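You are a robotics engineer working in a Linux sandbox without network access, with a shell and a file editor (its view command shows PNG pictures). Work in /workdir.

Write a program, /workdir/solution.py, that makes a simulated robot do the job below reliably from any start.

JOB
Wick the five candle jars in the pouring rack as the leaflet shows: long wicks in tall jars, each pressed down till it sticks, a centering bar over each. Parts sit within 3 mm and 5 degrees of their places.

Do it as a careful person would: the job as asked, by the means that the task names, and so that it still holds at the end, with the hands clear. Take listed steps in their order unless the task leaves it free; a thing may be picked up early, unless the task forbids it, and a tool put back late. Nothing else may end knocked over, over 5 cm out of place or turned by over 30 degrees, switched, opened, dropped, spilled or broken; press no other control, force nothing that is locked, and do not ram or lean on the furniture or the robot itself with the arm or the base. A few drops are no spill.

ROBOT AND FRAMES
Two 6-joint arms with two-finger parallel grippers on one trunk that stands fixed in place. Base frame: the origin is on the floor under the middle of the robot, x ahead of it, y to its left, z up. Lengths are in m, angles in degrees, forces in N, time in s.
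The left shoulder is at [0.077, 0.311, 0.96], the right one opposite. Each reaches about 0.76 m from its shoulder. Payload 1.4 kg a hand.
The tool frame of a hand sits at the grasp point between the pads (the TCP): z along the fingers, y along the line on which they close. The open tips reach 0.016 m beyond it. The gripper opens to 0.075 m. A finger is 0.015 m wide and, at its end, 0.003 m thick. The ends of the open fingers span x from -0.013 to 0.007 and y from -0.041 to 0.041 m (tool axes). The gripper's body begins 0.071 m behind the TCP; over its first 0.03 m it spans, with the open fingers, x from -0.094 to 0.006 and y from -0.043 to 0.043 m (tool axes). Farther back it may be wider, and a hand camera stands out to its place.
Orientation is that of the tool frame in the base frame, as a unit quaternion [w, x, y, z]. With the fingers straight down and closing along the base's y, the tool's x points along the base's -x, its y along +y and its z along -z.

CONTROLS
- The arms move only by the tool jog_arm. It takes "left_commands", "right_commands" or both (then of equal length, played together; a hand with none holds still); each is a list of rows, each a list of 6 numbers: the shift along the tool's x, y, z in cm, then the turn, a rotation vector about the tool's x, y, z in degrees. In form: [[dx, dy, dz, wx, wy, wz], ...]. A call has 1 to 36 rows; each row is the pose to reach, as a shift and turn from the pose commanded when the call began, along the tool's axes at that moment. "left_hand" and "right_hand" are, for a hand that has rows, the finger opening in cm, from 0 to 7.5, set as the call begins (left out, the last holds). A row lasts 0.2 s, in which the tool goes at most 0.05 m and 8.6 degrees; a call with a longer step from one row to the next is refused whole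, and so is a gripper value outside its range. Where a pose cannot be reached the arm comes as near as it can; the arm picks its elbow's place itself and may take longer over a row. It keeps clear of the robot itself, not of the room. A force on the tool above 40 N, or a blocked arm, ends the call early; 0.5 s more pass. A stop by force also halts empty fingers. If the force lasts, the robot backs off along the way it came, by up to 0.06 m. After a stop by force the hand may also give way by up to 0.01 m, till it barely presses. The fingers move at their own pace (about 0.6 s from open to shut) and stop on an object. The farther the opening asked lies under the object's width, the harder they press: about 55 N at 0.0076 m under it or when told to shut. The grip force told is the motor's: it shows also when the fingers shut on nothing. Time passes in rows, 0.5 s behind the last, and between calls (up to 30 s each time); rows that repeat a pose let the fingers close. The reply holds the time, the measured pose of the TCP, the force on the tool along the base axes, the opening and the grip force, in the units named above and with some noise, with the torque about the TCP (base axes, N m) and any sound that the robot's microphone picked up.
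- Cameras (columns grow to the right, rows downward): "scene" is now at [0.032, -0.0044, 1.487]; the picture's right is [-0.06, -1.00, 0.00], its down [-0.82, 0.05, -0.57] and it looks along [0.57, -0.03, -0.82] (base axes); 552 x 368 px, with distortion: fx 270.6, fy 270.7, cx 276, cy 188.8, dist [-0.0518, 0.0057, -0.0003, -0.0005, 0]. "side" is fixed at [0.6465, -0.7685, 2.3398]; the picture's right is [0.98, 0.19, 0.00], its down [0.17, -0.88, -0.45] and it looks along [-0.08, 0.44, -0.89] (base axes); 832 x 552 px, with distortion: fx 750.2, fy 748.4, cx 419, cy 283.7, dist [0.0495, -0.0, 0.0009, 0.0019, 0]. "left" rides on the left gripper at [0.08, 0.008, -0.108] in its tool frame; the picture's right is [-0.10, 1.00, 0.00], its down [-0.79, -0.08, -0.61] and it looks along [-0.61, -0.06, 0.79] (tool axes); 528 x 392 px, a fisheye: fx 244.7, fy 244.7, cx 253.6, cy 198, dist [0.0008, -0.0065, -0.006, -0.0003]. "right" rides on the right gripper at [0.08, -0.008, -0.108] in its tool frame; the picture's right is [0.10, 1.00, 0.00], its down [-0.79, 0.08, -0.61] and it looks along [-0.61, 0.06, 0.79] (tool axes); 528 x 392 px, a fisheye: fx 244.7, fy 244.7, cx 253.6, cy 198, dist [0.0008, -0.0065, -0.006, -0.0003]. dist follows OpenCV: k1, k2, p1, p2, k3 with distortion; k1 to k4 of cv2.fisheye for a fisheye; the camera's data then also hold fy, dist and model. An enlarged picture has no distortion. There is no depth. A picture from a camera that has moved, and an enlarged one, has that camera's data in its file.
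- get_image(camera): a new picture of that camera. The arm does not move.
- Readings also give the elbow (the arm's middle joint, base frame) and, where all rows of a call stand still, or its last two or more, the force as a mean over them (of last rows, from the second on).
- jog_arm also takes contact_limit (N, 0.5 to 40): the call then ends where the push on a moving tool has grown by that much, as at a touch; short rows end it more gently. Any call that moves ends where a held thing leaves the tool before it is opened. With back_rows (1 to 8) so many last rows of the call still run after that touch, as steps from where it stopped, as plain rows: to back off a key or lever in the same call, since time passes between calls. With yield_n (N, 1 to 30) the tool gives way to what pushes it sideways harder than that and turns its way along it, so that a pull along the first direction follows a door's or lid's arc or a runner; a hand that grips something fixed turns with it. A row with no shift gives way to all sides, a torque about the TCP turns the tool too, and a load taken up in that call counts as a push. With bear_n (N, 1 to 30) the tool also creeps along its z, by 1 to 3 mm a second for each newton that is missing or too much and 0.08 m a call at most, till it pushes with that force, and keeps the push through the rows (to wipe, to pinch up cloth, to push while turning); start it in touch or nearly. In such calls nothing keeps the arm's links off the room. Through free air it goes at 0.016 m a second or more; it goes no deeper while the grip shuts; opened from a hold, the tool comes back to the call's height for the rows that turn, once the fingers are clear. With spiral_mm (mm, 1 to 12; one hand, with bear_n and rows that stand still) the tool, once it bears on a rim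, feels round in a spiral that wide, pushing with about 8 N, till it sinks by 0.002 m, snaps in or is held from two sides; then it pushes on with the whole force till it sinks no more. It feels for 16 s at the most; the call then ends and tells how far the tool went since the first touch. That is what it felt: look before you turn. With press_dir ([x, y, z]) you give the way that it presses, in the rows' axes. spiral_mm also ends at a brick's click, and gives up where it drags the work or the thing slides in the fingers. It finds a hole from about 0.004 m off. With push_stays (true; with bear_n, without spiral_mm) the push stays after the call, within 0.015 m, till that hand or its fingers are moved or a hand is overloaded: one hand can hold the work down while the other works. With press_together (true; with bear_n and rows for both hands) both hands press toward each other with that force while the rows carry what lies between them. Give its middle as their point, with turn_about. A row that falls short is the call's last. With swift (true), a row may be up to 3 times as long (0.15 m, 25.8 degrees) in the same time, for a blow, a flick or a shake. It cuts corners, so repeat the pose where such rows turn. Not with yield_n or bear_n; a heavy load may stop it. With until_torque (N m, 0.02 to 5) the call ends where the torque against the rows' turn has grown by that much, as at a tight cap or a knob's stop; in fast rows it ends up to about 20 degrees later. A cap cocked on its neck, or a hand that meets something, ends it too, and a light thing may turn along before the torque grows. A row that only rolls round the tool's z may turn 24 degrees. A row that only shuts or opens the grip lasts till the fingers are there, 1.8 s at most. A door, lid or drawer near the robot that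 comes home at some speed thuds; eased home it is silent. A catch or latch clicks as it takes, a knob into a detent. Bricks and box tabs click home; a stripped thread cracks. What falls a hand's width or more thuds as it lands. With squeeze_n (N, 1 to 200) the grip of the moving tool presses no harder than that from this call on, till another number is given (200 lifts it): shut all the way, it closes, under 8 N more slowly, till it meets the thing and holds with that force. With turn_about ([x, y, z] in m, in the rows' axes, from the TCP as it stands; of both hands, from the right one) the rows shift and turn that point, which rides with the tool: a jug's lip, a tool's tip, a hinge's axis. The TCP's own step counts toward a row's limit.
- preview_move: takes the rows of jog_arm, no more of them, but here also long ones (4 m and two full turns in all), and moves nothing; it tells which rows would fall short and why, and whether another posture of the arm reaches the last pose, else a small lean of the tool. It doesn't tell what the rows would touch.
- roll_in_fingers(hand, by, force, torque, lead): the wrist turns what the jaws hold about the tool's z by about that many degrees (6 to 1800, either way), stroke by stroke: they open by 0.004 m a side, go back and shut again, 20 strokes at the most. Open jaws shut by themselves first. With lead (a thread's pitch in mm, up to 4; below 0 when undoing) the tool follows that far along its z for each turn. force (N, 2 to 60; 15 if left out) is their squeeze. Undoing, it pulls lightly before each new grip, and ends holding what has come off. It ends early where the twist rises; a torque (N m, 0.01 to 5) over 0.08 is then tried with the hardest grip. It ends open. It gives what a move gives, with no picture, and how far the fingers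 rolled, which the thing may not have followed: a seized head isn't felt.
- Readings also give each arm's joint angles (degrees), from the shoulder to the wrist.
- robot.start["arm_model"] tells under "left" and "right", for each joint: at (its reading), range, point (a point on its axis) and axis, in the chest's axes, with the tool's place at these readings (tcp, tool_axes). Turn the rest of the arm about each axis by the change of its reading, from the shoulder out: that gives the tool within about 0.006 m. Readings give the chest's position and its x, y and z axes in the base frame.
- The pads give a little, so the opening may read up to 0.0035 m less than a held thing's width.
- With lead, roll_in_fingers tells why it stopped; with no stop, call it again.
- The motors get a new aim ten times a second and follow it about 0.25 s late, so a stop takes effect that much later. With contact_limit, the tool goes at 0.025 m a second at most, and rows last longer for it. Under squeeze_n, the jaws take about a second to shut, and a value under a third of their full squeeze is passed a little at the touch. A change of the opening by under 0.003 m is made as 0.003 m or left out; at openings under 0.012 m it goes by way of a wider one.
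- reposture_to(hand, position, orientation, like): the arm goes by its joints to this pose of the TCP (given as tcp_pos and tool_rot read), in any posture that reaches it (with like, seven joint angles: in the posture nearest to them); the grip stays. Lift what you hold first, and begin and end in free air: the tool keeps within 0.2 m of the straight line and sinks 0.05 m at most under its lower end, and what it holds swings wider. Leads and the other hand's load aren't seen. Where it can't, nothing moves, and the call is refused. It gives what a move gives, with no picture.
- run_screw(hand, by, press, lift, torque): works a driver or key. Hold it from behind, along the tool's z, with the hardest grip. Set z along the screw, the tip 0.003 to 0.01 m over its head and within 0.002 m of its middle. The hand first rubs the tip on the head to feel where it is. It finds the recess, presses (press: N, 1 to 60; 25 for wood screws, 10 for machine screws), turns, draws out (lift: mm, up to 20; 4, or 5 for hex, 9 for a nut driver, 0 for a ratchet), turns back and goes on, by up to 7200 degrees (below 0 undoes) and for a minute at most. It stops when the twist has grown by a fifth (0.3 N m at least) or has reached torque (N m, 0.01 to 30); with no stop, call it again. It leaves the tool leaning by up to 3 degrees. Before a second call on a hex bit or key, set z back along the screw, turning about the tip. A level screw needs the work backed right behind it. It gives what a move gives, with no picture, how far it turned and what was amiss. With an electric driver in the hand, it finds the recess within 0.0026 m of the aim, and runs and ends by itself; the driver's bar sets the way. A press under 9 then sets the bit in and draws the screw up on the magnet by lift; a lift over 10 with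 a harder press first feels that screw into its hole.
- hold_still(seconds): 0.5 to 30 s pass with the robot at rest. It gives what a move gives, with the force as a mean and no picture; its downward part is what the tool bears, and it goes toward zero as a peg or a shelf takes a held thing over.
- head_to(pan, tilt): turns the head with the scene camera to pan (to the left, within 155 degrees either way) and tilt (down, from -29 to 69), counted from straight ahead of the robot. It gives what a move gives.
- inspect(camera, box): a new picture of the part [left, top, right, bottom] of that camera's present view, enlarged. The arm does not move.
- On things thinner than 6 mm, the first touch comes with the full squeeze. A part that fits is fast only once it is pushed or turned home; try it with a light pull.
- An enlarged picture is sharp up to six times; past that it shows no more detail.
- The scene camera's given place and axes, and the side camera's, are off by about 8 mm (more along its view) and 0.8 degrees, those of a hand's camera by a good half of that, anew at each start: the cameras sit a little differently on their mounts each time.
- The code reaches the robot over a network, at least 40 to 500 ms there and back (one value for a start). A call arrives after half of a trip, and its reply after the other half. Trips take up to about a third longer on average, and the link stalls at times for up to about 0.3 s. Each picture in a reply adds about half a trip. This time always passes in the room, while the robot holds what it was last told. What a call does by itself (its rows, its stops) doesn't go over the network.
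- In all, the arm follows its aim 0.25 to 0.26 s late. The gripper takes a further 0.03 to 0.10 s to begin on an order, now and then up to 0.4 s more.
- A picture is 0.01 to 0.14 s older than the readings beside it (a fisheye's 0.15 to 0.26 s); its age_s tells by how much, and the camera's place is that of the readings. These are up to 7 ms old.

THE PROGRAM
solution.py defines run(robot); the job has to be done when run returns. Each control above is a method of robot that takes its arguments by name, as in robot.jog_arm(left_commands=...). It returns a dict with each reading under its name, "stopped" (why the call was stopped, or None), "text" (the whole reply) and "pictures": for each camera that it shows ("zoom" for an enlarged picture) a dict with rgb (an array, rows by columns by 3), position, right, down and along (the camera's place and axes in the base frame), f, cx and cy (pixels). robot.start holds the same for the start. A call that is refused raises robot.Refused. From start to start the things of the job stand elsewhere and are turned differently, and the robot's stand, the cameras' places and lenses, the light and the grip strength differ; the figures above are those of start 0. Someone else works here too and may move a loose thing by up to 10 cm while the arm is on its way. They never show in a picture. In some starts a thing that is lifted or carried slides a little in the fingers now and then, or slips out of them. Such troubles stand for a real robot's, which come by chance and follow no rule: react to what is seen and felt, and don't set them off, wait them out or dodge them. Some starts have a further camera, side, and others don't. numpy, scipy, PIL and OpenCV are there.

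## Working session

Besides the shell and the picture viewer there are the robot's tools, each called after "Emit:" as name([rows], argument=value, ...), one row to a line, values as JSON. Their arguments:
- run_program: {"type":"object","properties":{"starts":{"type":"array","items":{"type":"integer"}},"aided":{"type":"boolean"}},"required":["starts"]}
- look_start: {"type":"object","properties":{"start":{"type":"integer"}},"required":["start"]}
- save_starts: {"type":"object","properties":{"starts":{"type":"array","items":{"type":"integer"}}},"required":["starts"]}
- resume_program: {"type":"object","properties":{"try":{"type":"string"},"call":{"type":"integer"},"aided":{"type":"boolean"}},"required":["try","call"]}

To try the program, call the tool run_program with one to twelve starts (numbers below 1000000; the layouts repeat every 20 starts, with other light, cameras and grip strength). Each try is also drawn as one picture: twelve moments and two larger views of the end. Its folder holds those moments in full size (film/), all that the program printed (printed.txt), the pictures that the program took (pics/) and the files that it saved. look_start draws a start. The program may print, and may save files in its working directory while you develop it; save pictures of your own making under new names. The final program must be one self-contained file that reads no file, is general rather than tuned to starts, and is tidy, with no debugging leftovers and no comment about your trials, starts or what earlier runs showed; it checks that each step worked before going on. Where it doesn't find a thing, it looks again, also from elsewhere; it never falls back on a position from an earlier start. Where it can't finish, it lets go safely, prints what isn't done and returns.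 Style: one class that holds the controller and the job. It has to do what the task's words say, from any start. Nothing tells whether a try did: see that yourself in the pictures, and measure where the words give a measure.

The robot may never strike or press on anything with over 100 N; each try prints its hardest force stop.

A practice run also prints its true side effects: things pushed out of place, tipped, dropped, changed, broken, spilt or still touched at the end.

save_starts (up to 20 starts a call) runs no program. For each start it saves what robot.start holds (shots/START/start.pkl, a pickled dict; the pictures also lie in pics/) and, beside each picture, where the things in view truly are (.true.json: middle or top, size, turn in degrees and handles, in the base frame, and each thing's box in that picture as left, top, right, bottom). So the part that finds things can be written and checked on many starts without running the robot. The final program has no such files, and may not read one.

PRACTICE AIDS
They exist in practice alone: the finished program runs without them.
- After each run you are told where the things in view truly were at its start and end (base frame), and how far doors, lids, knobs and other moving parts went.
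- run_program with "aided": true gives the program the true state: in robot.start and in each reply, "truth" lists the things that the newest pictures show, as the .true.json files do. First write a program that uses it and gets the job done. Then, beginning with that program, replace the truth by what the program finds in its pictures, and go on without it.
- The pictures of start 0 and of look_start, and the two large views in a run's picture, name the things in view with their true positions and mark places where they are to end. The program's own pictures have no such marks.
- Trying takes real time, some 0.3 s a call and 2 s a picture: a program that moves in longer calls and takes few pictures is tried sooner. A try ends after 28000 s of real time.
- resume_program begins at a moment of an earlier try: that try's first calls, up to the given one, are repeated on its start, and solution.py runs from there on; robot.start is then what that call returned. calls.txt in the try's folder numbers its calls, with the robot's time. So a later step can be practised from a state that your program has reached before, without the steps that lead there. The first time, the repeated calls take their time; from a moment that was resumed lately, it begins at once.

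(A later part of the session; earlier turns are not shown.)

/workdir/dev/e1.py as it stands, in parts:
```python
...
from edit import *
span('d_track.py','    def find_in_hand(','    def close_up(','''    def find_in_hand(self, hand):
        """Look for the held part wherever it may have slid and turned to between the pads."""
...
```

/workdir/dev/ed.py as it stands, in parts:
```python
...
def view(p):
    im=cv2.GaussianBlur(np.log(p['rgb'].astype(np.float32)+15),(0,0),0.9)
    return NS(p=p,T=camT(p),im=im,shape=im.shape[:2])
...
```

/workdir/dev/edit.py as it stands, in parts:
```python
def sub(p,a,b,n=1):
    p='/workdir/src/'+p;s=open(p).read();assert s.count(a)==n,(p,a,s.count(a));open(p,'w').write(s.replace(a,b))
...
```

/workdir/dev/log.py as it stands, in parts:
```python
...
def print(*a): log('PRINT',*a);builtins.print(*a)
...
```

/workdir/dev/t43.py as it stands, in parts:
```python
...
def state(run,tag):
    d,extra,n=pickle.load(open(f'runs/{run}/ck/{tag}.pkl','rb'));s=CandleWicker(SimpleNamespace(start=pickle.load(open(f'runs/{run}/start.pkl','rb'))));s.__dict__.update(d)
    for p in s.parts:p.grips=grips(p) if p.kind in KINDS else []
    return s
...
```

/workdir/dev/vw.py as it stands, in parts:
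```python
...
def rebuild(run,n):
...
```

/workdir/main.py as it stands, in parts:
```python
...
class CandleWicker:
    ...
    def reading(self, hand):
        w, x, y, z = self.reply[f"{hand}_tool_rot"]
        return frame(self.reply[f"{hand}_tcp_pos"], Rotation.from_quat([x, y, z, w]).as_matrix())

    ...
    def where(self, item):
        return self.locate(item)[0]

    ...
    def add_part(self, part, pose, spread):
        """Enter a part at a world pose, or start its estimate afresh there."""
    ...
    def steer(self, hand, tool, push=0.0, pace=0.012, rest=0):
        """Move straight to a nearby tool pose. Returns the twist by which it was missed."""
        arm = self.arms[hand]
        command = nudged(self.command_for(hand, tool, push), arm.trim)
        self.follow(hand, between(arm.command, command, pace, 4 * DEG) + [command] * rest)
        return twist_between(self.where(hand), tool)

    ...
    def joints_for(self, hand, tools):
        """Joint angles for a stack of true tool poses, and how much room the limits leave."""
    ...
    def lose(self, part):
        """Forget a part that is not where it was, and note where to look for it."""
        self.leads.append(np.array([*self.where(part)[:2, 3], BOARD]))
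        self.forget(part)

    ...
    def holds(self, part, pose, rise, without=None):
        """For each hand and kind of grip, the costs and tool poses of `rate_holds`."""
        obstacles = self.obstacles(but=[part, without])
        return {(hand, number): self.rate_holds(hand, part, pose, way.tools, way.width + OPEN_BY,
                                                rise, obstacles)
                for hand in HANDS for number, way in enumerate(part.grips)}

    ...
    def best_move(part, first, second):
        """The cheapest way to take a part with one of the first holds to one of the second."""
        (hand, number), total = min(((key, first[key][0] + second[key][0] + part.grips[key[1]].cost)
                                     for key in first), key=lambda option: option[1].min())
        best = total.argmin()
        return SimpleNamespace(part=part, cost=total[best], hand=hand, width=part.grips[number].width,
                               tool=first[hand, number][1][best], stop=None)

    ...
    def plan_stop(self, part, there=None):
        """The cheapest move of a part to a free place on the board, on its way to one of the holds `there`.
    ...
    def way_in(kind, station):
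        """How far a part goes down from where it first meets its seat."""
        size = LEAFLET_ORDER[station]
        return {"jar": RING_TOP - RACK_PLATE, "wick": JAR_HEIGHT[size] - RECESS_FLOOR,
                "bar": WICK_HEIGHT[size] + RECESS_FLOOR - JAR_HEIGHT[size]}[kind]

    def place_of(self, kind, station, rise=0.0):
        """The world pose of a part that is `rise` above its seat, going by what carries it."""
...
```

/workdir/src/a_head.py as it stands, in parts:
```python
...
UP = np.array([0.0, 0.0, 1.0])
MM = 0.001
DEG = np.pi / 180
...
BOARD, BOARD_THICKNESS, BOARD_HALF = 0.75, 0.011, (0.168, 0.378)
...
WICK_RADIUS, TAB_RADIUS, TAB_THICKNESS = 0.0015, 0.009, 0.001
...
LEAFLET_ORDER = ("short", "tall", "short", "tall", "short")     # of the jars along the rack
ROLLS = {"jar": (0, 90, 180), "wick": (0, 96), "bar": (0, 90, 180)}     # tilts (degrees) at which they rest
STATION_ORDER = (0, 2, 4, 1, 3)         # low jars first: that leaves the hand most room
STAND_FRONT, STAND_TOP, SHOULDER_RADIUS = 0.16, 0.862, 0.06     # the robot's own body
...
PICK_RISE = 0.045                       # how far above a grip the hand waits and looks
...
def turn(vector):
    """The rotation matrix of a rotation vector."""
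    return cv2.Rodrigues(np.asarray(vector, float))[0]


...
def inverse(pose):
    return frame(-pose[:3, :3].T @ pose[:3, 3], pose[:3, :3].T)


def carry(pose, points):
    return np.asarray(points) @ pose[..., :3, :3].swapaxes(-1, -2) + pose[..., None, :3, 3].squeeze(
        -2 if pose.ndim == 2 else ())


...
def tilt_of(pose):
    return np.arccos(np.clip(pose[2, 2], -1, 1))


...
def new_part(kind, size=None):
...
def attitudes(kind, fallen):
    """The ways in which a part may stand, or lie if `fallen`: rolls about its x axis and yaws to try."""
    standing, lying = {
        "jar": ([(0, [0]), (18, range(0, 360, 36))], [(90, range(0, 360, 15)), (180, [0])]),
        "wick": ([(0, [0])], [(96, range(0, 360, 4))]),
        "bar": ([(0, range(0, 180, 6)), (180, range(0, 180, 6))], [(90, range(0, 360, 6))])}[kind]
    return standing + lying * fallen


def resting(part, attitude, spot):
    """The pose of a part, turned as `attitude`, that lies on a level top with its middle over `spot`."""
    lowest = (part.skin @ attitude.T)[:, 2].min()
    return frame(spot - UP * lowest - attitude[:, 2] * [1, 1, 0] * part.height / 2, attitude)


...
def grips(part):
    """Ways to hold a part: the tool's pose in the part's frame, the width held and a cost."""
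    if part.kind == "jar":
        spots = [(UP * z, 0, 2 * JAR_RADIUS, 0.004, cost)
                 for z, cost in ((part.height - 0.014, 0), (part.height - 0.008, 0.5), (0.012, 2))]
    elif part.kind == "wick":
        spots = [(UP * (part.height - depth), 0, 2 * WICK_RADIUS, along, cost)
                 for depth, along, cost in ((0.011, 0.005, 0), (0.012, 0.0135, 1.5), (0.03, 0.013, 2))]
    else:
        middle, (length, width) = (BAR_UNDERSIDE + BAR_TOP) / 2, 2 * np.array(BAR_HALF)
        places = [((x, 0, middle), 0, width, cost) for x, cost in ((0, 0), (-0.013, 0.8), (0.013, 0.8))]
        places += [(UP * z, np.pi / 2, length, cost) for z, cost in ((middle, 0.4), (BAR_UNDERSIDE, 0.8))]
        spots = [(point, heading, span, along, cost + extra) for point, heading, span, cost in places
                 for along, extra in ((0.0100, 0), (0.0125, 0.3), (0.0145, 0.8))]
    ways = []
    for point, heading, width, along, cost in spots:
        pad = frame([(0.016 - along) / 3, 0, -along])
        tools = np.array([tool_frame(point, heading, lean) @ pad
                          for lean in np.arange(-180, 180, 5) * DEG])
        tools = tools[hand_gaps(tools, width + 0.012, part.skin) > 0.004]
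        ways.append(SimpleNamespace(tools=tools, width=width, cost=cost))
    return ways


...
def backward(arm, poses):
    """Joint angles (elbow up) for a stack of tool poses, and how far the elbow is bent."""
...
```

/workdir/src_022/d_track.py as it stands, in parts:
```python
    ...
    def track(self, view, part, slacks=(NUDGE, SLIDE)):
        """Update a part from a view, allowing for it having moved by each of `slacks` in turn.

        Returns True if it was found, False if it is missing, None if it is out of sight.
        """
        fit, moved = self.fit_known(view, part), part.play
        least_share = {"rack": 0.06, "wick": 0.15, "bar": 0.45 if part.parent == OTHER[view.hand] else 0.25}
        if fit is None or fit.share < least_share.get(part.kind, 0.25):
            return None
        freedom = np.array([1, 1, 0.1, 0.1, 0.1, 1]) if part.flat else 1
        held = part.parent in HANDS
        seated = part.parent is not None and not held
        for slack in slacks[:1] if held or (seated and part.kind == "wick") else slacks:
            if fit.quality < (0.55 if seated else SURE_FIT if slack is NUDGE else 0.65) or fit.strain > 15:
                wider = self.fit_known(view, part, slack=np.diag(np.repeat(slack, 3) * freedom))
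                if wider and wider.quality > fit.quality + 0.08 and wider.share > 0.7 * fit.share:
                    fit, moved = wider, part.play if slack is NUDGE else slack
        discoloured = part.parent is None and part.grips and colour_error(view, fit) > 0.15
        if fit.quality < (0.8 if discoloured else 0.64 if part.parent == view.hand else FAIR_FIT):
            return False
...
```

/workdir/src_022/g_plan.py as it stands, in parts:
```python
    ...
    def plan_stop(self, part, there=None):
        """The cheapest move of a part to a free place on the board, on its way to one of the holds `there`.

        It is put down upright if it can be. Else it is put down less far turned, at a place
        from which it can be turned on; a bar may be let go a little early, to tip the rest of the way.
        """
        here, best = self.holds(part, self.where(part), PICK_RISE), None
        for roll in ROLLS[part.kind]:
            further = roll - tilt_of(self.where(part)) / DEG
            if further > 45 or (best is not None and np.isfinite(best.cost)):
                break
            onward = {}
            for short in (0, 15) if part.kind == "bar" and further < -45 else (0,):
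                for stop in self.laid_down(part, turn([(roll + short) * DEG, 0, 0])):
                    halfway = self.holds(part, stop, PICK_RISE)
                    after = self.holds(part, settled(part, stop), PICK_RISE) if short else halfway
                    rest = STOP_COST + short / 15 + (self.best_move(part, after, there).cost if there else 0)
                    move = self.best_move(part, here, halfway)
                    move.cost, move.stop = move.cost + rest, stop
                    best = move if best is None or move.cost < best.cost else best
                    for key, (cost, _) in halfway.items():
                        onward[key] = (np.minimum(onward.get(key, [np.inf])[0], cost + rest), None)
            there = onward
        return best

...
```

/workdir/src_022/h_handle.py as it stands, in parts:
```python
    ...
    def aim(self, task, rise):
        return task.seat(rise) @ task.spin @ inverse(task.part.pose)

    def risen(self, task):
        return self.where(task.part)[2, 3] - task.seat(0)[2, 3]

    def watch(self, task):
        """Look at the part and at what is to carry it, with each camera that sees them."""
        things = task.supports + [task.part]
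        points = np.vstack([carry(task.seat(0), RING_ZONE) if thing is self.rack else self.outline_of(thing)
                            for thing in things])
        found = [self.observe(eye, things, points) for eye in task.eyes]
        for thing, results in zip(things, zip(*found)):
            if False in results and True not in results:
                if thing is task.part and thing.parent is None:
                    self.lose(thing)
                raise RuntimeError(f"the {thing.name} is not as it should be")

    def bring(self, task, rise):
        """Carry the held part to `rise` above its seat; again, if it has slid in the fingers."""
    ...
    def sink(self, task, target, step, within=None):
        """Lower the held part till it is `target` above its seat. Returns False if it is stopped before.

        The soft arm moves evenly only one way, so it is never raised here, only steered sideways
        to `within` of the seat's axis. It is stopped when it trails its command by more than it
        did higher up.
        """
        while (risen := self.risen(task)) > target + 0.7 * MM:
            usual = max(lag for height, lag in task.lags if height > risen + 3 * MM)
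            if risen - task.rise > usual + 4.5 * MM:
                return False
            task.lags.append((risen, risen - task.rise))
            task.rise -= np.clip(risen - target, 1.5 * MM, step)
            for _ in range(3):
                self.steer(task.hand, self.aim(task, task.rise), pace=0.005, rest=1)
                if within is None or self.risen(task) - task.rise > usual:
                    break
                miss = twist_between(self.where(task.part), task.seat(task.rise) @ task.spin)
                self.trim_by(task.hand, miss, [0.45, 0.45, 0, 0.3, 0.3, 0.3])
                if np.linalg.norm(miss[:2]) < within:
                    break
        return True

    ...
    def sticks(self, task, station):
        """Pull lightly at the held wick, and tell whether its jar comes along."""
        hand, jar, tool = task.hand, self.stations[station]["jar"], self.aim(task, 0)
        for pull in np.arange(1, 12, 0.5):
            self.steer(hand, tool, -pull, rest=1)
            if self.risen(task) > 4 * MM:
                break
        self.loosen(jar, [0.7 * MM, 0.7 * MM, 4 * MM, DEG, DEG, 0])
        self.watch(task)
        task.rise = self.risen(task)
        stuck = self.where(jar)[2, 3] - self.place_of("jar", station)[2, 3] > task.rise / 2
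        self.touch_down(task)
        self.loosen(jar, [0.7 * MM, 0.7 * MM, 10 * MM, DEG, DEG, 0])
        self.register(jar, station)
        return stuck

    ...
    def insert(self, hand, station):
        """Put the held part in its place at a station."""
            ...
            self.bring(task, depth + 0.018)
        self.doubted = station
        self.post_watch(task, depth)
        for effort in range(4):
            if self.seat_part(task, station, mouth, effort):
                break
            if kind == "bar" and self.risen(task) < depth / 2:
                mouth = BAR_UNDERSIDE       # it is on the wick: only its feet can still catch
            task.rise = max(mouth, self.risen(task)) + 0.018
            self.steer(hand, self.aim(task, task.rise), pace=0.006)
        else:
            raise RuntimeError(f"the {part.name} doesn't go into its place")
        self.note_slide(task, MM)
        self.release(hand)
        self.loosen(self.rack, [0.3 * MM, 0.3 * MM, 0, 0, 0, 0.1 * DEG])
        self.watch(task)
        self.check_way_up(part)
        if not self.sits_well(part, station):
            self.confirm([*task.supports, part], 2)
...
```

```bash
cd /workdir; export OMP_NUM_THREADS=1; sed -n '/^def finger(/,/^def hidden_by_solid/p' src/a_head.py; cat > dev/t61.py <<'E'
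import sys;sys.path[:0]=['dev','.']
from t43 import *
s=state('023_start1390',931)
s.stations[4].pop('wick')
for size,st in(('tall',3),('short',4)):
  w=new_part('wick',size)
  for tilt in (96,94.7):
   for yaw in (0,49,140,200,290):
    pose=resting(w,turn(UP*(yaw*DEG+np.pi/2))@turn([tilt*DEG,0,0]),np.array([.31,0.,BOARD]))
    s.add_part(w,pose,[MM]*3+[DEG]*3)
    h=s.holds(w,s.where(w),PICK_RISE)
    e=s.holds(w,s.place_of('wick',3),s.way_in('wick',3)+.02)
    m=s.plan_stop(w,e)
    print(size,tilt,yaw,round(pose[2,3]*1000,1),[int(np.isfinite(c).sum()) for c,t in h.values()],round(s.best_move(w,h,e).cost,1),round(m.cost,1))
  s.parts=[p for p in s.parts if p is not w]
E
python dev/t61.py; grep -lE "PLAN .* wick at .* t9" runs/*/out.txt | head -20;  grep -hE "PLAN .* wick at .* t9" runs/*/out.txt | cut -c1-190 | tail -12
```

```text
def finger(side):
    return [convex([(x, side * y, z) for z, back, thickness in pair
                    for x in (back, 0.006) for y in (0, thickness)])
            for pair in zip(FINGER_SECTIONS, FINGER_SECTIONS[1:])]


FINGERS = {side: finger(side) for side in (-1, 1)}
PALM = [block((-0.094, 0.006), (-0.05, 0.05), (-0.101, -0.071)),
        block((-0.094, -0.010), (-0.036, 0.036), (-0.27, -0.101))]
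CAMERA_BODY = [block((0.072, 0.106), (-0.022, 0.022), (-0.134, -0.100)),
               block((-0.02, 0.08), (-0.014, 0.014), (-0.126, -0.108))]
BAR_BODY = block((-BAR_HALF[0], BAR_HALF[0]), (-BAR_HALF[1], BAR_HALF[1]), (BAR_UNDERSIDE, BAR_TOP))
BOARD_BODY = block((-BOARD_HALF[0], BOARD_HALF[0]), (-BOARD_HALF[1], BOARD_HALF[1]),
                   (-BOARD_THICKNESS, 0))
# Balls (x, y, z, radius) in the tool frame that cover a hand.
HAND_BALLS = np.array([(-0.01, 0, -0.015, 0.05), (-0.044, 0, -0.085, 0.08), (0.03, 0, -0.117, 0.03),
                       (0.09, 0, -0.117, 0.035), (-0.044, 0, -0.17, 0.055)])


def hand_solids(opening, camera=True):
    """The hand as (solid, its shift in the tool frame)."""
    solids = [(solid, np.array([0, side * opening / 2, 0]))
              for side in (-1, 1) for solid in FINGERS[side]]
    return solids + [(solid, np.zeros(3)) for solid in PALM + (CAMERA_BODY if camera else [])]


def hand_gaps(tools, opening, points, most=0.02):
    """How far, up to `most`, each of a stack of tool poses keeps the hand from the points."""
    gaps = np.full(len(tools), most)
    if len(tools) and len(points):
        points = points[cKDTree(tools[:, :3, 3]).query(points)[0] < 0.25]
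        local = ((points - tools[:, None, :3, 3]) @ tools[:, :3, :3]).astype(np.float32)
        which, near = np.nonzero(np.abs(local[..., 1]) < max(0.05, opening / 2 + 0.025) + most)
        local = local[which, near]
        for (corners, planes), shift in hand_solids(opening):
            boxed = ((local > corners.min(0) + shift - most)
                     & (local < corners.max(0) + shift + most)).all(1)
            outside = ((local[boxed] - shift) @ planes[:, :3].T + planes[:, 3]).max(1)
            np.minimum.at(gaps, which[boxed], outside)
    return gaps


def hand_corners(opening):
    return np.vstack([corners + shift for (corners, _), shift in hand_solids(opening)])


def hidden_by_solid(eye, points, planes, margin):
tall 96 0 759.6 [0, 0, 0, 0, 0, 0] inf inf
tall 96 49 759.6 [0, 0, 0, 0, 0, 0] inf inf
tall 96 140 759.6 [0, 0, 0, 0, 0, 0] inf inf
tall 96 200 759.6 [0, 0, 0, 0, 0, 0] inf inf
tall 96 290 759.6 [0, 0, 0, 0, 0, 0] inf inf
tall 94.7 0 758.3 [0, 0, 0, 0, 0, 0] inf inf
tall 94.7 49 758.3 [0, 0, 0, 0, 0, 0] inf inf
tall 94.7 140 758.3 [0, 0, 0, 0, 0, 0] inf inf
tall 94.7 200 758.3 [0, 0, 0, 0, 0, 0] inf inf
tall 94.7 290 758.3 [0, 0, 0, 0, 0, 0] inf inf
short 96 0 758.3 [0, 0, 0, 0, 0, 0] inf inf
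short 96 49 758.3 [0, 0, 0, 0, 0, 0] inf inf
short 96 140 758.3 [0, 0, 0, 0, 0, 0] inf inf
short 96 200 758.3 [0, 0, 0, 0, 0, 0] inf inf
short 96 290 758.3 [0, 0, 0, 0, 0, 0] inf inf
short 94.7 0 758.3 [0, 0, 1, 0, 0, 1] inf inf
short 94.7 49 758.3 [0, 0, 2, 0, 0, 1] inf inf
short 94.7 140 758.3 [0, 0, 1, 0, 0, 2] inf inf
short 94.7 200 758.3 [0, 0, 2, 0, 0, 1] inf inf
short 94.7 290 758.3 [0, 0, 1, 0, 0, 2] inf inf
runs/014_start0/out.txt
runs/014_start11/out.txt
  PLAN right short wick at (328.1 -74.9 733.8) t9.2 y-166.6 cost 0.1 width 3 tool (341.0 -73.7 801.1) head149 lean4 side7  2s
  PLAN right tall wick at (149.5 -392.9 789.1) t9.7 y-105.4 cost 1.9 width 3 tool (149.5 -383.6 871.8) head45 lean-26 side-5  1s
```

```bash
cd /workdir; for r in 1478 1413 1344 1456; do echo == $r; grep -nE "^(FAILURE|INJECT)|STOP" runs/023_start$r/out.txt | cut -c1-170; done; n=$(grep -n "view 233 " runs/023_start1478/out.txt | cut -d: -f1); sed -n "$n,$((n+130))p" runs/023_start1478/out.txt | grep -v "^      err\|BEAR_DOWN" | cut -c1-180 | head -70
```

```text
== 1478
514:INJECT lay short jar (362.0 134.1 774.8) t90.0 y-67.5
586:INJECT laid, axis (-0.9 -0.4 0.0)
587:INJECT flip
841:FAILURE ('jar', 4) RuntimeError("the short jar doesn't sit well") insert:2214 < fill:2245 < work:2343
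1172:INJECT lay tall jar (340.4 22.0 774.8) t90.0 y180.0
1236:INJECT laid, axis (-0.0 1.0 0.0)
1237:INJECT lose
1961:    jog right n2  t1574 at (527.4 6.4 844.7) lag (-6.6 -6.0 -33.6) (-0.4 0.9 -0.3) F (5.5 1.8 1.0) w 0.0019 STOPPED stopped in row 1 (right hand): the force on the t
1963:FAILURE ('wick', 3) RuntimeError('the right arm was stopped: stopped in row 1 (right hand): the force on the tool passed its limit at 40 N (the readings are from aft
3008:FAILURE ('bar', 3) RuntimeError("the right hand doesn't get to its place") align:1239 < pick:1972 < fill:2243 < work:2343
== 1413
476:INJECT lay short jar (289.5 -108.3 774.8) t90.0 y0.0
547:INJECT laid, axis (-0.0 -1.0 0.0)
548:INJECT flip
751:FAILURE ('jar', 4) RuntimeError("the short jar doesn't sit well") insert:2214 < fill:2245 < work:2343
1143:INJECT lay tall jar (358.0 54.6 774.8) t90.0 y-45.0
1207:INJECT laid, axis (-0.7 -0.7 -0.0)
1208:INJECT lose
1902:FAILURE ('wick', 3) RuntimeError("the tall wick can't be put down as it is held") bring:2051 < insert:2194 < fill:2245 < work:2343
== 1344
461:INJECT lay short jar (324.0 -2.0 774.8) t90.0 y-135.0
540:INJECT laid, axis (-0.7 0.7 -0.0)
541:INJECT lose
840:INJECT lay tall jar (389.1 -46.1 774.8) t90.0 y22.5
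906:INJECT laid, axis (0.4 -0.9 0.0)
907:INJECT flip
1108:FAILURE ('jar', 3) RuntimeError("the tall jar doesn't sit well") insert:2214 < fill:2245 < work:2343
1159:    jog right n5  t980 at (489.9 151.7 927.9) lag (-0.6 0.6 -3.8) (0.1 -0.3 -0.1) F (0.0 -0.1 -0.5) w 0.0298 STOPPED stopped in row 5 (right hand): the held thing le
1161:FAILURE ('jar', 3) RuntimeError('the tall jar slipped out of the right hand') check_grip:1247 < follow:1213 < run_legs:1384 < travel:1362 < bring:2047 < put_down:209
1232:FAILURE ('jar', 3) RuntimeError('no hand can bring a tall jar to its place') plan_move:1892 < fill:2242 < work:2343
1261:FAILURE ('jar', 3) RuntimeError('no hand can bring a tall jar to its place') plan_move:1892 < fill:2242 < work:2343
== 1456
275:    jog left n25  t234 at (674.5 318.8 871.5) lag (92.0 458.1 -9.8) (-12.8 18.3 83.1) F (1.8 -0.3 0.9) w 0.0 STOPPED stopped in row 5 (left hand): the held thing left
277:FAILURE ('jar', 0) RuntimeError('the short jar slipped out of the left hand') check_grip:1247 < follow:1213 < run_legs:1384 < travel:1362 < bring:2047 < insert:2194 <
625:INJECT none
629:FAILURE ('jar', 4) RuntimeError('no hand can bring a short jar to its place') plan_move:1892 < fill:2242 < work:2343
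683:FAILURE ('jar', 4) RuntimeError('the short jar is not where it was') pick:1966 < fill:2243 < work:2343
1024:INJECT lay tall jar (459.3 -158.8 774.8) t90.0 y-157.5
1093:INJECT laid, axis (-0.4 0.9 -0.0)
1094:INJECT flip
1279:FAILURE ('jar', 3) RuntimeError("the tall jar doesn't sit well") insert:2214 < fill:2245 < work:2343
2524:FAILURE ('bar', 4) RuntimeError('the bar is not where it was') pick:1966 < fill:2243 < work:2343
    view 233 right f639 grain 0.024 call 790
      tall jar: True q0.72/s2/v0.69 d (0.1 0.0 -0.0) (0.0 0.0 -0.0) now (528.5 6.6 757.7) t0.2 y135.2
      tall wick: True q0.52/s1/v0.16 q0.84/s12/v0.27 d (-2.0 -1.4 -4.0) (4.2 -5.9 0.0) now (526.0 5.3 768.5) t7.2 y-59.5
  SINK tall wick rise 5.9 -0.0000 0.0040 0.0012 [2759s t1560]
    jog right n4  t1563 at (549.4 21.4 875.0) lag (15.1 9.4 25.3) (3.2 -4.6 -0.3) F (-3.8 -1.9 0.9) w 0.0019 
  -> sink False risen 24.9
  -> seat_part False risen 24.9
    jog right n7  t1564 at (549.2 20.9 871.3) lag (15.1 9.6 -20.3) (2.8 -4.1 -0.3) F (-5.4 -3.5 2.0) w 0.0019 
  SEAT_PART tall wick rise 42.9 3 0.0030 1 [2768s t1564]
  SINK tall wick rise 42.9 0.0100 0.0100 0.0015 [2768s t1564]
    jog right n4  t1566 at (534.0 11.1 850.8) lag (0.0 0.1 -32.4) (0.1 0.0 -0.3) F (5.2 3.2 2.5) w 0.0019 
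  -> sink True risen 1.1
    view 234 left f1063 grain 0.031 call 794
      tall jar: True q0.79/s26/v0.67 q0.80/s0/v0.67 q0.80/s0/v0.67 d (-0.4 -0.2 -0.0) (0.5 -0.0 0.0) now (528.1 6.4 757.7) t0.4 y135.2
      tall wick: None - d (0.0 0.0 0.0) (0.0 0.0 0.0) now (527.3 6.0 764.9) t0.3 y-59.6
    view 235 right f711 grain 0.024 call 795
      tall jar: True q0.37/s12/v0.72 q0.52/s8/v0.76 q0.53/s1/v0.94 d (1.1 1.1 -0.8) (-4.0 5.5 0.0) now (529.2 7.5 757.0) t6.7 y135.2
      tall wick: True q0.82/s3/v0.25 d (0.1 -0.1 -0.1) (0.1 -0.2 -0.0) now (525.8 4.8 765.6) t0.1 y-59.5
  SINK tall wick rise 32.9 -0.0000 0.0040 0.0012 [2783s t1566]
    jog right n2  t1570 at (542.2 16.0 869.9) lag (6.5 3.2 -10.4) (2.1 -3.0 -0.3) F (-14.3 -9.9 3.5) w 0.0019 
    jog right n3  t1572 at (530.4 8.8 849.4) lag (-0.3 -0.8 -32.5) (0.2 -0.1 -0.2) F (3.9 3.1 3.1) w 0.0019 
    jog right n2  t1573 at (534.0 10.7 858.5) lag (0.4 -1.1 -23.0) (0.9 -1.2 -0.3) F (-22.1 -14.2 3.0) w 0.0019 
    jog right n2  t1574 at (527.4 6.4 844.7) lag (-6.6 -6.0 -33.6) (-0.4 0.9 -0.3) F (5.5 1.8 1.0) w 0.0019 STOPPED stopped in row 1 (right hand): the force on the tool passed its 
       TEXT stopped in row 1 (right hand): the force on the tool passed its limit at 40 N (the readings are from after the stop); the commanded pose is now the measured one
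FAILURE ('wick', 3) RuntimeError('the right arm was stopped: stopped in row 1 (right hand): the force on the tool passed its limit at 40 N (the readings are from after the stop); t
PRINT the right arm was stopped: stopped in row 1 (right hand): the force on the tool passed its limit at 40 N (the readings are from after the stop); the commanded pose is now the
CHECKPOINT 799 call 799
  EMPTY_HAND right [2802s t1574]
  LIFT right [2802s t1574]
    jog right n10  t1576 at (506.4 -6.9 915.2) lag (1.4 0.0 -0.4) (0.3 -0.5 -0.1) F (4.1 1.8 1.5) w 0.0019 
    view 236 right f874 grain 0.021 call 801
      tall wick: True q0.72/s13/v1.00 q0.75/s6/v0.77 d (2.4 1.6 6.6) (5.1 -7.1 -0.0) now (498.3 -12.8 836.3) t6.2 y-59.3
  PUT_DOWN right (364.3 -14.7 750.0) t0.0 y0.0 [2811s t1576]
  BRING tall wick rise 86.3 0.0200 [2811s t1576]
  TRAVEL right (362.2 2.8 847.6) head90 lean-13 side-1 [2811s t1576]
  PARK left [2811s t1576]
    jog left n22  t1583 at (288.7 436.7 970.1) lag (-0.2 -2.5 -0.2) (-0.3 -0.3 -0.6) F (-2.7 -1.8 -1.8) w 0.075 
    jog right n2  t1584 at (501.1 -9.9 915.7) lag (-1.2 -0.9 -5.2) (-0.4 0.7 -0.1) F (6.1 3.9 1.0) w 0.0019 
    jog right n11  t1587 at (366.3 3.9 927.0) lag (3.8 0.6 5.0) (0.4 -1.0 -0.3) F (4.1 3.6 1.9) w 0.0019 
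    jog right n5  t1589 at (365.0 5.0 855.1) lag (2.8 2.1 7.8) (0.4 -0.6 -0.1) F (0.6 -0.2 0.9) w 0.0019 
    view 237 right f955 grain 0.014 call 806
      tall wick: True q0.65/s3/v1.00 q0.86/s19/v0.76 d (0.0 -0.4 -2.6) (-12.7 -1.1 -0.1) now (367.7 -13.1 774.5) t12.6 y0.2
  TRAVEL right (363.8 -14.9 852.2) head90 lean-26 side-0 [2828s t1589]
    jog right n4  t1591 at (363.4 -14.1 850.4) lag (-0.5 0.9 -1.9) (-0.4 -0.1 -0.0) F (1.7 1.1 -0.6) w 0.0019 
    view 238 right f841 grain 0.015 call 808
      tall wick: True q0.87/s1/v0.76 d (-0.0 0.0 -0.0) (-0.7 -0.0 -0.0) now (363.3 -14.9 767.7) t1.3 y0.0
  SINK tall wick rise 20.0 0.0080 0.0060 0.0020 [2832s t1591]
    jog right n3  t1594 at (362.3 -15.3 844.3) lag (-1.7 0.6 -1.9) (0.1 -0.1 0.1) F (1.1 -0.2 0.5) w 0.0019 
    jog right n2  t1595 at (364.0 -14.9 843.7) lag (-0.6 1.2 1.7) (0.3 -0.4 0.2) F (1.0 0.4 0.4) w 0.0019 
    jog right n2  t1596 at (364.8 -15.9 841.1) lag (0.5 0.7 2.6) (0.5 -0.6 0.2) F (-0.1 0.1 -0.4) w 0.0019 
    jog right n2  t1597 at (363.0 -16.5 838.3) lag (-0.6 0.5 1.1) (0.3 -0.4 0.2) F (-1.0 -0.6 0.4) w 0.0019 
  -> sink True risen 6.0
  SINK tall wick rise 5.0 -0.0150 0.0040 [2839s t1597]
    jog right n2  t1598 at (363.5 -15.7 835.6) lag (-0.4 1.0 2.4) (0.3 -0.4 0.3) F (0.9 0.1 0.8) w 0.0019 
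    jog right n2  t1599 at (364.1 -15.5 832.9) lag (0.2 1.1 3.7) (0.3 -0.4 0.3) F (0.2 0.1 2.1) w 0.0019 
    jog right n2  t1600 at (364.3 -15.6 832.5) lag (0.4 1.0 7.3) (0.3 -0.3 0.3) F (0.9 -0.2 3.4) w 0.0019 
    jog right n2  t1602 at (364.2 -15.3 832.1) lag (0.3 1.3 11.0) (0.3 -0.5 0.3) F (-0.2 -0.3 4.5) w 0.0019 
    jog right n2  t1603 at (364.3 -15.3 831.7) lag (0.4 1.3 14.6) (0.5 -0.3 0.2) F (-0.7 -1.0 8.5) w 0.0019 
  -> sink False risen -0.5
  RELEASE right [2856s t1603]
    jog right n2  t1604 at (363.7 -15.0 832.9) lag (0.2 2.0 2.6) (0.5 -0.5 0.3) F (-0.2 0.6 1.5) w 0.0019 
    jog right n1 {'right_hand': 1.66} t1605 at (363.6 -15.0 832.9) lag (0.1 2.0 2.6) (0.6 -0.6 0.2) F (1.1 -0.1 0.3) w 0.0169 
  BACK_OFF right [2865s t1605]
    jog right n4  t1607 at (362.5 -15.8 874.7) lag (-1.0 0.1 -3.3) (-0.1 -0.0 0.3) F (3.2 1.8 -0.6) w 0.0169 
    view 239 right f982 grain 0.012 call 821
      tall wick: True q0.93/s1/v1.00 d (-0.7 1.2 -0.2) (-0.4 -0.0 -0.0) now (364.0 -12.5 749.3) t0.1 y0.1
  BACK_OFF right [2868s t1607]
    jog right n4  t1609 at (362.0 -17.6 916.4) lag (-0.5 -0.4 -3.3) (0.2 -0.0 0.2) F (-0.9 0.5 -1.4) w 0.0169 
CHECK_STATION 3 [2869s t1609]
  CONFIRM  1 [2869s t1609]
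```

```bash
cd /workdir; sed -n 1,107p src/e_move.py
```

```text
    # ------------------------------------------------------------ moving

    def jog(self, hand, commands, **options):
        """Send an arm through commanded poses. Returns why it stopped early, or None."""
        arm = self.arms[hand]
        for first in range(0, len(commands), 24):
            batch, into = commands[first:first + 24], inverse(arm.command)
            rows = [(twist_between(np.eye(4), into @ pose) / np.repeat([0.01, DEG], 3)).tolist()
                    for pose in batch]
            self.reply = self.robot.jog_arm(**{f"{hand}_commands": rows}, **options)
            for side in HANDS:
                self.note_motion(side, self.reading(side))
                self.arms[side].opening = self.reply[f"{side}_width"]
            arm.command, self.unrest = batch[-1], 0.35
            heard = self.reply["text"].partition("heard:")[2]
            self.sounds += [sound for sound in (SNAP, POP) if sound in heard]
            if self.reply["stopped"]:
                for each in self.arms.values():
                    each.command = each.reading
                return self.reply["stopped"]
        return None

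    def set_opening(self, hand, opening, **options):
        opening = min(opening, 0.075)
        if opening == 0 or abs(opening - self.arms[hand].opening) > 1.5 * MM:
            self.jog(hand, [self.arms[hand].command], **{f"{hand}_hand": 100 * opening}, **options)

    def reading_for(self, hand, tool):
        """What the arm has to read for its tool to be truly at this pose."""
        reading = tool
        for _ in range(3):
            reading = reading @ inverse(self.true_tool(hand, reading)[0]) @ tool
        return reading

    def command_for(self, hand, tool, push=0.0):
        """The command that brings the soft arm to a tool pose, pressing down with `push` N."""
        arm, reading = self.arms[hand], self.reading_for(hand, tool)
        joints = backward(arm, reading[None])[0][0]
        nominal, points, axes = forward(arm, joints)
        force = UP * ((arm.holding.weight if arm.holding else 0) - push)
        torques = (np.cross(nominal[:3, 3] - points, force) * axes).sum(1)
        return forward(arm, joints + torques / STIFFNESS)[0] @ inverse(nominal) @ reading

    def follow(self, hand, commands):
        """Send an arm through commands that should neither stop it nor cost it its load."""
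        stopped = self.jog(hand, commands)
        self.check_grip(hand)
        if stopped:
            raise RuntimeError(f"the {hand} arm was stopped: {stopped}")

    def steer(self, hand, tool, push=0.0, pace=0.012, rest=0):
        """Move straight to a nearby tool pose. Returns the twist by which it was missed."""
        arm = self.arms[hand]
        command = nudged(self.command_for(hand, tool, push), arm.trim)
        self.follow(hand, between(arm.command, command, pace, 4 * DEG) + [command] * rest)
        return twist_between(self.where(hand), tool)

    def trim_by(self, hand, miss, gains):
        """Add a share of a miss to the correction for the joints' friction."""
        trim = self.arms[hand].trim + miss * gains
        self.arms[hand].trim = np.r_[capped(trim[:3], 0.012), capped(trim[3:], 2 * DEG)]

    def align(self, hand, tool, within, height):
        """Steer to a tool pose until the hand is within the given distances of it."""
        for grace in 1.15 ** np.arange(10):
            miss = self.steer(hand, tool)
            aside, off, askew = np.linalg.norm(miss[:2]), abs(miss[2]), np.linalg.norm(miss[3:])
            if max(aside / within, off / height, askew / (0.8 * DEG)) < grace and max(aside, off) < 4 * MM:
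                return
            self.trim_by(hand, miss, np.repeat([0.8 if aside > 1.5 * MM else 0.5,
                                                0.7 * (off > 0.7 * height),
                                                0.6 * (askew > 0.5 * DEG)], [2, 1, 3]) / grace ** 0.5)
        raise RuntimeError(f"the {hand} hand doesn't get to its place")

    def check_grip(self, hand):
        arm = self.arms[hand]
        part = arm.holding
        if part is not None and arm.opening < max(arm.held_width - 4 * MM, 0.6 * MM):
            self.attach(part, None)
            arm.holding, self.fallen = None, part
            raise RuntimeError(f"the {part.name} slipped out of the {hand} hand")

    def joints_for(self, hand, tools):
        """Joint angles for a stack of true tool poses, and how much room the limits leave."""
        arm = self.arms[hand]
        own = self.state[arm.states]
        joints, bend = backward(arm, shifted(tools, -own[BASE][:3]))
        read = joints - own[OFFSET]
        room = np.minimum(read - arm.limits[:, 0], arm.limits[:, 1] - read).min(1)
        return joints, np.minimum(room, (bend - LEAST_BEND) / 2)

    def arm_balls(self, hand, tool):
        """Balls (x, y, z, radius) that cover an arm with its tool at this pose."""
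        points = forward(self.arms[hand], self.joints_for(hand, tool[None])[0][0])[1]
        links = np.vstack([np.linspace(points[k], points[k + 1], 4) for k in (1, 2, 3)])
        return np.vstack([np.c_[links, np.full(len(links), 0.055)],
                          np.c_[carry(tool, HAND_BALLS[:, :3]), HAND_BALLS[:, 3]]])

    def gap_to_other_arm(self, hand, tools, others=None):
        """How far the arm stays from the other one, as it stands or at the given tool poses."""
        other = OTHER[hand]
        theirs = np.vstack([self.arm_balls(other, tool) for tool in others or [self.where(other)]])
        own = np.array([self.arm_balls(hand, tool) for tool in tools])
        return (np.linalg.norm(own[:, :, None, :3] - theirs[:, :3], axis=3)
                - own[:, :, None, 3] - theirs[:, 3]).min(axis=(1, 2))
```

```bash
cd /workdir; export OMP_NUM_THREADS=1; sed -n '/^def arm_geometry/,$p' src/a_head.py; cat > dev/t62.py <<'E'
import sys;sys.path[:0]=['dev','.']
from t43 import *
np.set_printoptions(precision=1,suppress=True)
for n in (232,233,234,235):
    w,v,d=rebuild('023_start1478',n);a=w.arms['right']
    j,b=backward(a,a.reading[None]);print(n,a.reading[:3,3]*1000,j/DEG,b/DEG,w.joints_for('right',w.where('right')[None])[1]/DEG)
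print(a.limits.T/DEG)
E
python dev/t62.py; n=$(grep -n "view 233 " runs/023_start1478/out.txt | cut -d: -f1); sed -n "$((n-45)),$((n+32))p" runs/023_start1478/out.txt | cut -c1-180 | grep -v "view\|tall jar"
```

```text
def arm_geometry(start, hand):
    """The joints' axes in the base frame, with the arm stretched ahead at right angles."""
    model = start["arm_model"][hand]
    chest = frame(start["chest position"], np.array(start["chest axes"]).T)
    tool = frame(model["tcp"], Rotation.from_matrix(np.array(model["tool_axes"]).T).as_matrix())
    arm = SimpleNamespace(zero=np.radians(model["at"])[JOINTS], tool=chest @ tool,
                          limits=np.radians(model["range"])[JOINTS],
                          points=carry(chest, np.array(model["point"])[JOINTS]),
                          axes=unit(np.array(model["axis"])[JOINTS] @ chest[:3, :3].T))
    zero = np.radians([0, 0, 90, 0, 90, 0])
    arm.tool, arm.points, arm.axes = forward(arm, zero)
    arm.zero = zero
    return arm


def forward(arm, joints):
    """The tool's pose, and a point and the direction of each joint's axis."""
    moved, points, axes = np.eye(4), [], []
    for point, axis, angle in zip(arm.points, arm.axes, joints - arm.zero):
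        points.append(carry(moved, point))
        axes.append(moved[:3, :3] @ axis)
        rotation = turn(axis * angle)
        moved = moved @ frame(point - rotation @ point, rotation)
    return moved @ arm.tool, np.array(points), np.array(axes)


def backward(arm, poses):
    """Joint angles (elbow up) for a stack of tool poses, and how far the elbow is bent."""
    points = arm.points
    wrist_home = np.array([points[4, 0], points[0, 1], points[5, 2]])
    wrist = poses[:, :3, :3] @ carry(inverse(arm.tool), wrist_home) + poses[:, :3, 3]
    swing = np.arctan2(wrist[:, 1] - points[0, 1], wrist[:, 0] - points[0, 0])
    unswing = Rotation.from_rotvec(-np.outer(swing, UP)).as_matrix()
    change = unswing @ poses[:, :3, :3] @ arm.tool[:3, :3].T
    pitch = np.arctan2(-change[:, 2, 0], change[:, 0, 0])
    pitch = np.where(pitch < -np.pi / 2, pitch + 2 * np.pi, pitch)
    side = np.arcsin(np.clip(change[:, 1, 0], -1, 1))
    roll = np.arctan2(-change[:, 1, 2], change[:, 1, 1])
    flat = points[:, 0] + 1j * points[:, 2]
    upper, lower = flat[2] - flat[1], flat[3] - flat[2]
    radius = np.hypot(*(wrist[:, :2] - points[0, :2]).T)
    span = (points[0, 0] + radius + 1j * wrist[:, 2] - flat[1]
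            - (wrist_home[0] + 1j * wrist_home[2] - flat[3]) * np.exp(-1j * pitch))
    cosine = (abs(span) ** 2 - abs(upper) ** 2 - abs(lower) ** 2) / (2 * abs(upper) * abs(lower))
    bend = np.arccos(np.clip(cosine, -1, 1))
    elbow = np.maximum(bend, LEAST_BEND) + np.angle(lower / upper)
    shoulder = np.angle((upper + lower * np.exp(-1j * elbow)) / span)
    signs = np.sign(arm.axes[range(6), [2, 1, 1, 1, 2, 0]])
    joints = arm.zero + signs * np.c_[swing, shoulder, elbow, pitch - shoulder - elbow, side, roll]
    return joints, bend


232 [538.7   6.2 867.9] [[32.8 50.  62.2 34.2 91.6  3.4]] [48.4] [15.8]
233 [538.2   6.2 867.1] [[32.8 50.1 62.1 34.3 91.6  3.4]] [48.4] [15.7]
234 [548.9  13.  861.5] [[32.9 65.7 31.8 56.5 91.7  3.4]] [11.9] [-1.4]
235 [548.6  13.2 861.4] [[32.9 65.7 31.8 56.6 91.7  3.3]] [11.7] [-1.5]
[[-148.  -88.    2.  -88.    2. -118.]
 [ 173.  118.  175.   88.  178.  118.]]
  LIFT right [2705s t1525]
    jog right n4  t1526 at (390.4 -148.9 855.1) lag (0.3 -0.7 -1.9) (-0.1 0.1 -0.1) F (2.3 1.1 -0.4) w 0.0016 
      err (-0.4 -0.3 -1.9) (-0.1 0.1 -0.1) push trim (-0.7 0.2 0.0)
      tall wick: True q0.92/s1/v0.74 d (-0.2 0.2 0.2) (-0.4 -0.5 0.0) now (387.3 -143.3 772.3) t0.8 y23.7
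  BRING tall wick rise -14.2 0.0780 [2709s t1526]
  TRAVEL right (523.0 2.8 924.0) head30 lean-30 side0 [2710s t1526]
  PARK left [2710s t1526]
    jog left n19  t1532 at (291.5 439.0 970.7) lag (2.0 -1.1 1.1) (-0.2 -0.2 -0.2) F (3.6 1.4 0.7) w 0.075 
    jog right n5  t1534 at (388.5 -149.0 926.6) lag (-1.7 -0.2 -3.4) (0.0 0.3 -0.1) F (-0.3 -0.7 0.2) w 0.0016 
    jog right n19  t1538 at (523.9 2.3 934.6) lag (1.0 -1.1 4.7) (0.5 0.0 0.4) F (-2.4 -2.4 -0.7) w 0.0016 
    jog right n2  t1540 at (523.6 2.9 927.5) lag (0.7 -0.0 3.5) (0.2 0.2 0.2) F (6.1 3.4 0.9) w 0.0016 
      tall wick: True q0.80/s13/v0.74 d (-0.3 -0.2 0.1) (0.6 -0.8 -0.0) now (528.9 5.9 844.0) t0.9 y-59.5
  POST_WATCH tall wick rise 78.0 0.0600 [2728s t1540]
    jog left n23  t1546 at (431.3 163.9 939.0) lag (2.0 2.3 2.3) (0.1 0.1 0.9) F (1.2 -0.2 1.1) w 0.075 
      tall wick: True q0.80/s3/v0.77 d (-0.1 -0.1 -0.1) (-0.0 -0.0 -0.0) now (528.4 5.7 843.3) t1.0 y-59.5
      tall wick: True q0.71/s7/v0.74 q0.80/s1/v0.76 d (-0.0 -0.0 -0.1) (0.1 -0.0 -0.0) now (528.3 5.8 843.6) t1.0 y-59.5
  SEAT_PART tall wick rise 78.0 3 0.0030 0 [2739s t1546]
  SINK tall wick rise 78.0 0.0100 0.0100 0.0015 [2739s t1546]
    jog right n4  t1550 at (523.3 3.0 917.3) lag (-0.7 -1.0 3.4) (0.4 -0.3 0.1) F (-0.6 -0.3 -0.7) w 0.0018 
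      err (-0.7 -0.9 3.3) (0.5 -0.3 0.1) push trim (0.0 0.0 0.0)
    jog right n4  t1551 at (524.8 3.5 908.2) lag (0.6 -0.7 4.2) (0.4 -0.3 -0.2) F (0.9 -1.1 0.6) w 0.0018 
      err (0.7 -0.5 4.2) (0.3 -0.2 -0.2) push trim (0.1 0.1 0.0)
    jog right n4  t1553 at (523.8 4.1 895.8) lag (0.1 -0.1 1.7) (0.1 0.0 -0.2) F (-0.1 -1.2 -0.4) w 0.0018 
      err (-0.2 0.1 1.8) (-0.1 0.2 -0.1) push trim (-0.3 0.2 0.0)
    jog right n4  t1554 at (523.9 4.4 885.4) lag (-0.0 0.3 1.3) (0.1 0.1 -0.2) F (1.8 0.7 1.2) w 0.0018 
      err (-0.1 0.5 1.4) (-0.1 0.2 -0.1) push trim (-0.1 0.2 0.0)
    jog right n4  t1556 at (524.7 3.9 875.7) lag (0.6 -0.1 1.6) (0.2 -0.0 -0.3) F (2.3 2.3 1.3) w 0.0019 
      err (0.6 -0.0 1.7) (0.1 0.0 -0.2) push trim (0.1 0.1 0.0)
    jog right n4  t1557 at (524.0 4.2 866.9) lag (0.2 0.3 2.9) (0.1 -0.1 -0.4) F (0.8 -0.3 1.7) w 0.0019 
      err (-0.0 0.3 2.9) (-0.1 -0.0 -0.2) push trim (-0.2 0.0 0.0)
    jog right n4  t1559 at (524.6 3.8 858.1) lag (0.8 -0.1 4.1) (0.1 -0.2 -0.5) F (0.3 0.5 -0.1) w 0.0019 
      err (0.6 -0.1 4.1) (-0.0 -0.1 -0.3) push trim (-0.2 -0.1 0.0)
    jog right n2  t1560 at (524.1 4.2 855.2) lag (0.6 0.3 3.3) (0.2 -0.3 -0.3) F (0.2 0.6 -0.2) w 0.0019 
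      err (0.1 0.3 3.2) (0.1 -0.2 0.0) push trim (-0.6 -0.0 0.0)
  -> sink True risen 9.2
      tall wick: None - d (0.0 0.0 0.0) (0.0 0.0 0.0) now (528.9 6.9 773.0) t0.2 y-59.6
      tall wick: True q0.52/s1/v0.16 q0.84/s12/v0.27 d (-2.0 -1.4 -4.0) (4.2 -5.9 0.0) now (526.0 5.3 768.5) t7.2 y-59.5
  SINK tall wick rise 5.9 -0.0000 0.0040 0.0012 [2759s t1560]
    jog right n4  t1563 at (549.4 21.4 875.0) lag (15.1 9.4 25.3) (3.2 -4.6 -0.3) F (-3.8 -1.9 0.9) w 0.0019 
      err (14.6 9.7 23.4) (3.0 -4.4 0.0) push trim (-0.8 -0.2 0.0)
  -> sink False risen 24.9
  -> seat_part False risen 24.9
    jog right n7  t1564 at (549.2 20.9 871.3) lag (15.1 9.6 -20.3) (2.8 -4.1 -0.3) F (-5.4 -3.5 2.0) w 0.0019 
      err (14.3 9.2 -21.4) (2.7 -3.9 -0.0) push trim (-0.8 -0.2 0.0)
  SEAT_PART tall wick rise 42.9 3 0.0030 1 [2768s t1564]
  SINK tall wick rise 42.9 0.0100 0.0100 0.0015 [2768s t1564]
    jog right n4  t1566 at (534.0 11.1 850.8) lag (0.0 0.1 -32.4) (0.1 0.0 -0.3) F (5.2 3.2 2.5) w 0.0019 
      err (-0.9 -0.5 -31.8) (-0.0 0.2 0.1) push trim (-0.8 -0.2 0.0)
  -> sink True risen 1.1
      tall wick: None - d (0.0 0.0 0.0) (0.0 0.0 0.0) now (527.3 6.0 764.9) t0.3 y-59.6
      tall wick: True q0.82/s3/v0.25 d (0.1 -0.1 -0.1) (0.1 -0.2 -0.0) now (525.8 4.8 765.6) t0.1 y-59.5
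  SINK tall wick rise 32.9 -0.0000 0.0040 0.0012 [2783s t1566]
    jog right n2  t1570 at (542.2 16.0 869.9) lag (6.5 3.2 -10.4) (2.1 -3.0 -0.3) F (-14.3 -9.9 3.5) w 0.0019 
      err (6.5 3.3 -11.1) (1.9 -2.9 -0.0) push trim (-0.2 0.1 0.0)
    jog right n3  t1572 at (530.4 8.8 849.4) lag (-0.3 -0.8 -32.5) (0.2 -0.1 -0.2) F (3.9 3.1 3.1) w 0.0019 
      err (-5.4 -3.9 -31.6) (-0.6 0.8 0.1) push trim (-5.1 -2.7 0.0)
    jog right n2  t1573 at (534.0 10.7 858.5) lag (0.4 -1.1 -23.0) (0.9 -1.2 -0.3) F (-22.1 -14.2 3.0) w 0.0019 
      err (-1.7 -2.1 -22.5) (0.3 -0.5 -0.0) push trim (-2.1 -0.6 0.0)
    jog right n2  t1574 at (527.4 6.4 844.7) lag (-6.6 -6.0 -33.6) (-0.4 0.9 -0.3) F (5.5 1.8 1.0) w 0.0019 STOPPED stopped in row 1 (right hand): the force on the tool passed its 
       TEXT stopped in row 1 (right hand): the force on the tool passed its limit at 40 N (the readings are from after the stop); the commanded pose is now the measured one
FAILURE ('wick', 3) RuntimeError('the right arm was stopped: stopped in row 1 (right hand): the force on the tool passed its limit at 40 N (the readings are from after the stop); t
PRINT the right arm was stopped: stopped in row 1 (right hand): the force on the tool passed its limit at 40 N (the readings are from after the stop); the commanded pose is now the
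CHECKPOINT 799 call 799
```

```bash
cd /workdir; export OMP_NUM_THREADS=1; rm -rf src_023; cp -r src src_023; python - <<'E'
import sys;sys.path.insert(0,'dev')
from edit import *
sub('d_track.py','''        if fit is None or fit.share < least_share.get(part.kind, 0.25):
            return None
''','''        if fit is None or fit.share < least_share.get(part.kind, 0.25):
            return None
        if part.kind == "wick" and part.parent == view.hand and carry(inverse(fit.pose), fit.points)[:, 2].min() > 0.01:
            return None     # with its tab hidden, it looks the same from here however it has turned in the pads
''')
sub('h_handle.py','''            task.rise = max(mouth, self.risen(task)) + 0.018
            self.steer(hand, self.aim(task, task.rise), pace=0.006)
''','''            task.rise = max(depth if kind == "wick" else mouth, self.risen(task)) + 0.018
            self.steer(hand, self.aim(task, task.rise), pace=0.006)
            if kind == "wick":
                self.bring(task, task.rise)     # out of the jar, all of it is seen again
''')
sub('h_handle.py','''                if thing is task.part and thing.parent is None:
                    self.lose(thing)
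''','''                if thing is task.part and thing.parent is None:
                    self.fallen = thing
''')
sub('h_handle.py','''[2, 3] > task.rise / 2''','''[2, 3] > max(task.rise / 2, 1.5 * MM)''')
sub('h_handle.py','''            task.rise -= np.clip(risen - target, 1.5 * MM, step)
''','''            task.rise -= np.clip(risen - target, 1.5 * MM, step)
            if within and self.joints_for(task.hand, self.aim(task, task.rise)[None])[1][0] < -3 * DEG:
                raise RuntimeError(f"the {task.part.name} is out of reach of its place as it is held")
''')
sub('a_head.py','"wick": (0, 96)','"wick": (0, 95)')
sub('a_head.py','[(96, range(0, 360, 4))]','[(95, range(0, 360, 4))]')
sub('a_head.py','''        spots = [(UP * (part.height - depth), 0, 2 * WICK_RADIUS, along, cost)
                 for depth, along, cost in ((0.011, 0.005, 0), (0.012, 0.0135, 1.5), (0.03, 0.013, 2))]
''','''        spots = [(UP * z, 0, 2 * WICK_RADIUS, along, cost) for z, along, cost in (
            (part.height - 0.011, 0.005, 0), (part.height - 0.012, 0.0135, 1.5), (part.height - 0.03, 0.013, 2),
            (0.034, 0.0135, 3))]        # a lying wick is clear of the board only near its tab
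''')
sub('g_plan.py','''            for short in (0, 15) if part.kind == "bar" and further < -45 else (0,):''','''            for short in EARLY_RELEASE[part.kind] if further < -45 else (0,):''')
sub('g_plan.py','''from which it can be turned on; a bar may be let go a little early, to tip the rest of the way.''','''from which it can be turned on; it may be let go a little early, to tip the rest of the way.''')
sub('a_head.py','''STATION_ORDER =''','''EARLY_RELEASE = {"jar": (0,), "wick": (0, 5, 10), "bar": (0, 15)}       # tilts from which they tip into these
STATION_ORDER =''')
E
bash dev/mk.sh; cat > dev/t61.py <<'E'
import sys;sys.path[:0]=['dev','.']
from t43 import *
s=state('023_start1390',931)
s.stations[4].pop('wick')
def desc(t):
    return f'lean {np.degrees(np.arccos(-t[2,2])):.0f} camup {t[2,0]:.2f} side {np.degrees(np.arcsin(t[2,1])):.0f}'
for size,st in(('tall',3),('short',4)):
  w=new_part('wick',size)
  for tilt in (95,):
   for yaw in range(0,360,30):
    pose=resting(w,turn(UP*(yaw*DEG+np.pi/2))@turn([tilt*DEG,0,0]),np.array([.31,0.,BOARD]))
    s.add_part(w,pose,[MM]*3+[DEG]*3)
    h=s.holds(w,s.where(w),PICK_RISE)
    e=s.holds(w,s.place_of('wick',3),s.way_in('wick',3)+.02)
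    t=time.time();m=s.plan_stop(w,e)
    print(size,tilt,yaw,round(pose[2,3]*1000,1),[int(np.isfinite(c).sum()) for c,t in h.values()],round(m.cost,1),m.hand,desc(m.tool),'stop tilt',round(tilt_of(m.stop)/DEG),f'{time.time()-t:.0f}s')
  s.parts=[p for p in s.parts if p is not w]
E
python dev/t61.py
```

```text
Still running in the background as job /tmp/bash_jobs.1000/03bad0dd492b (pid 15953).
```

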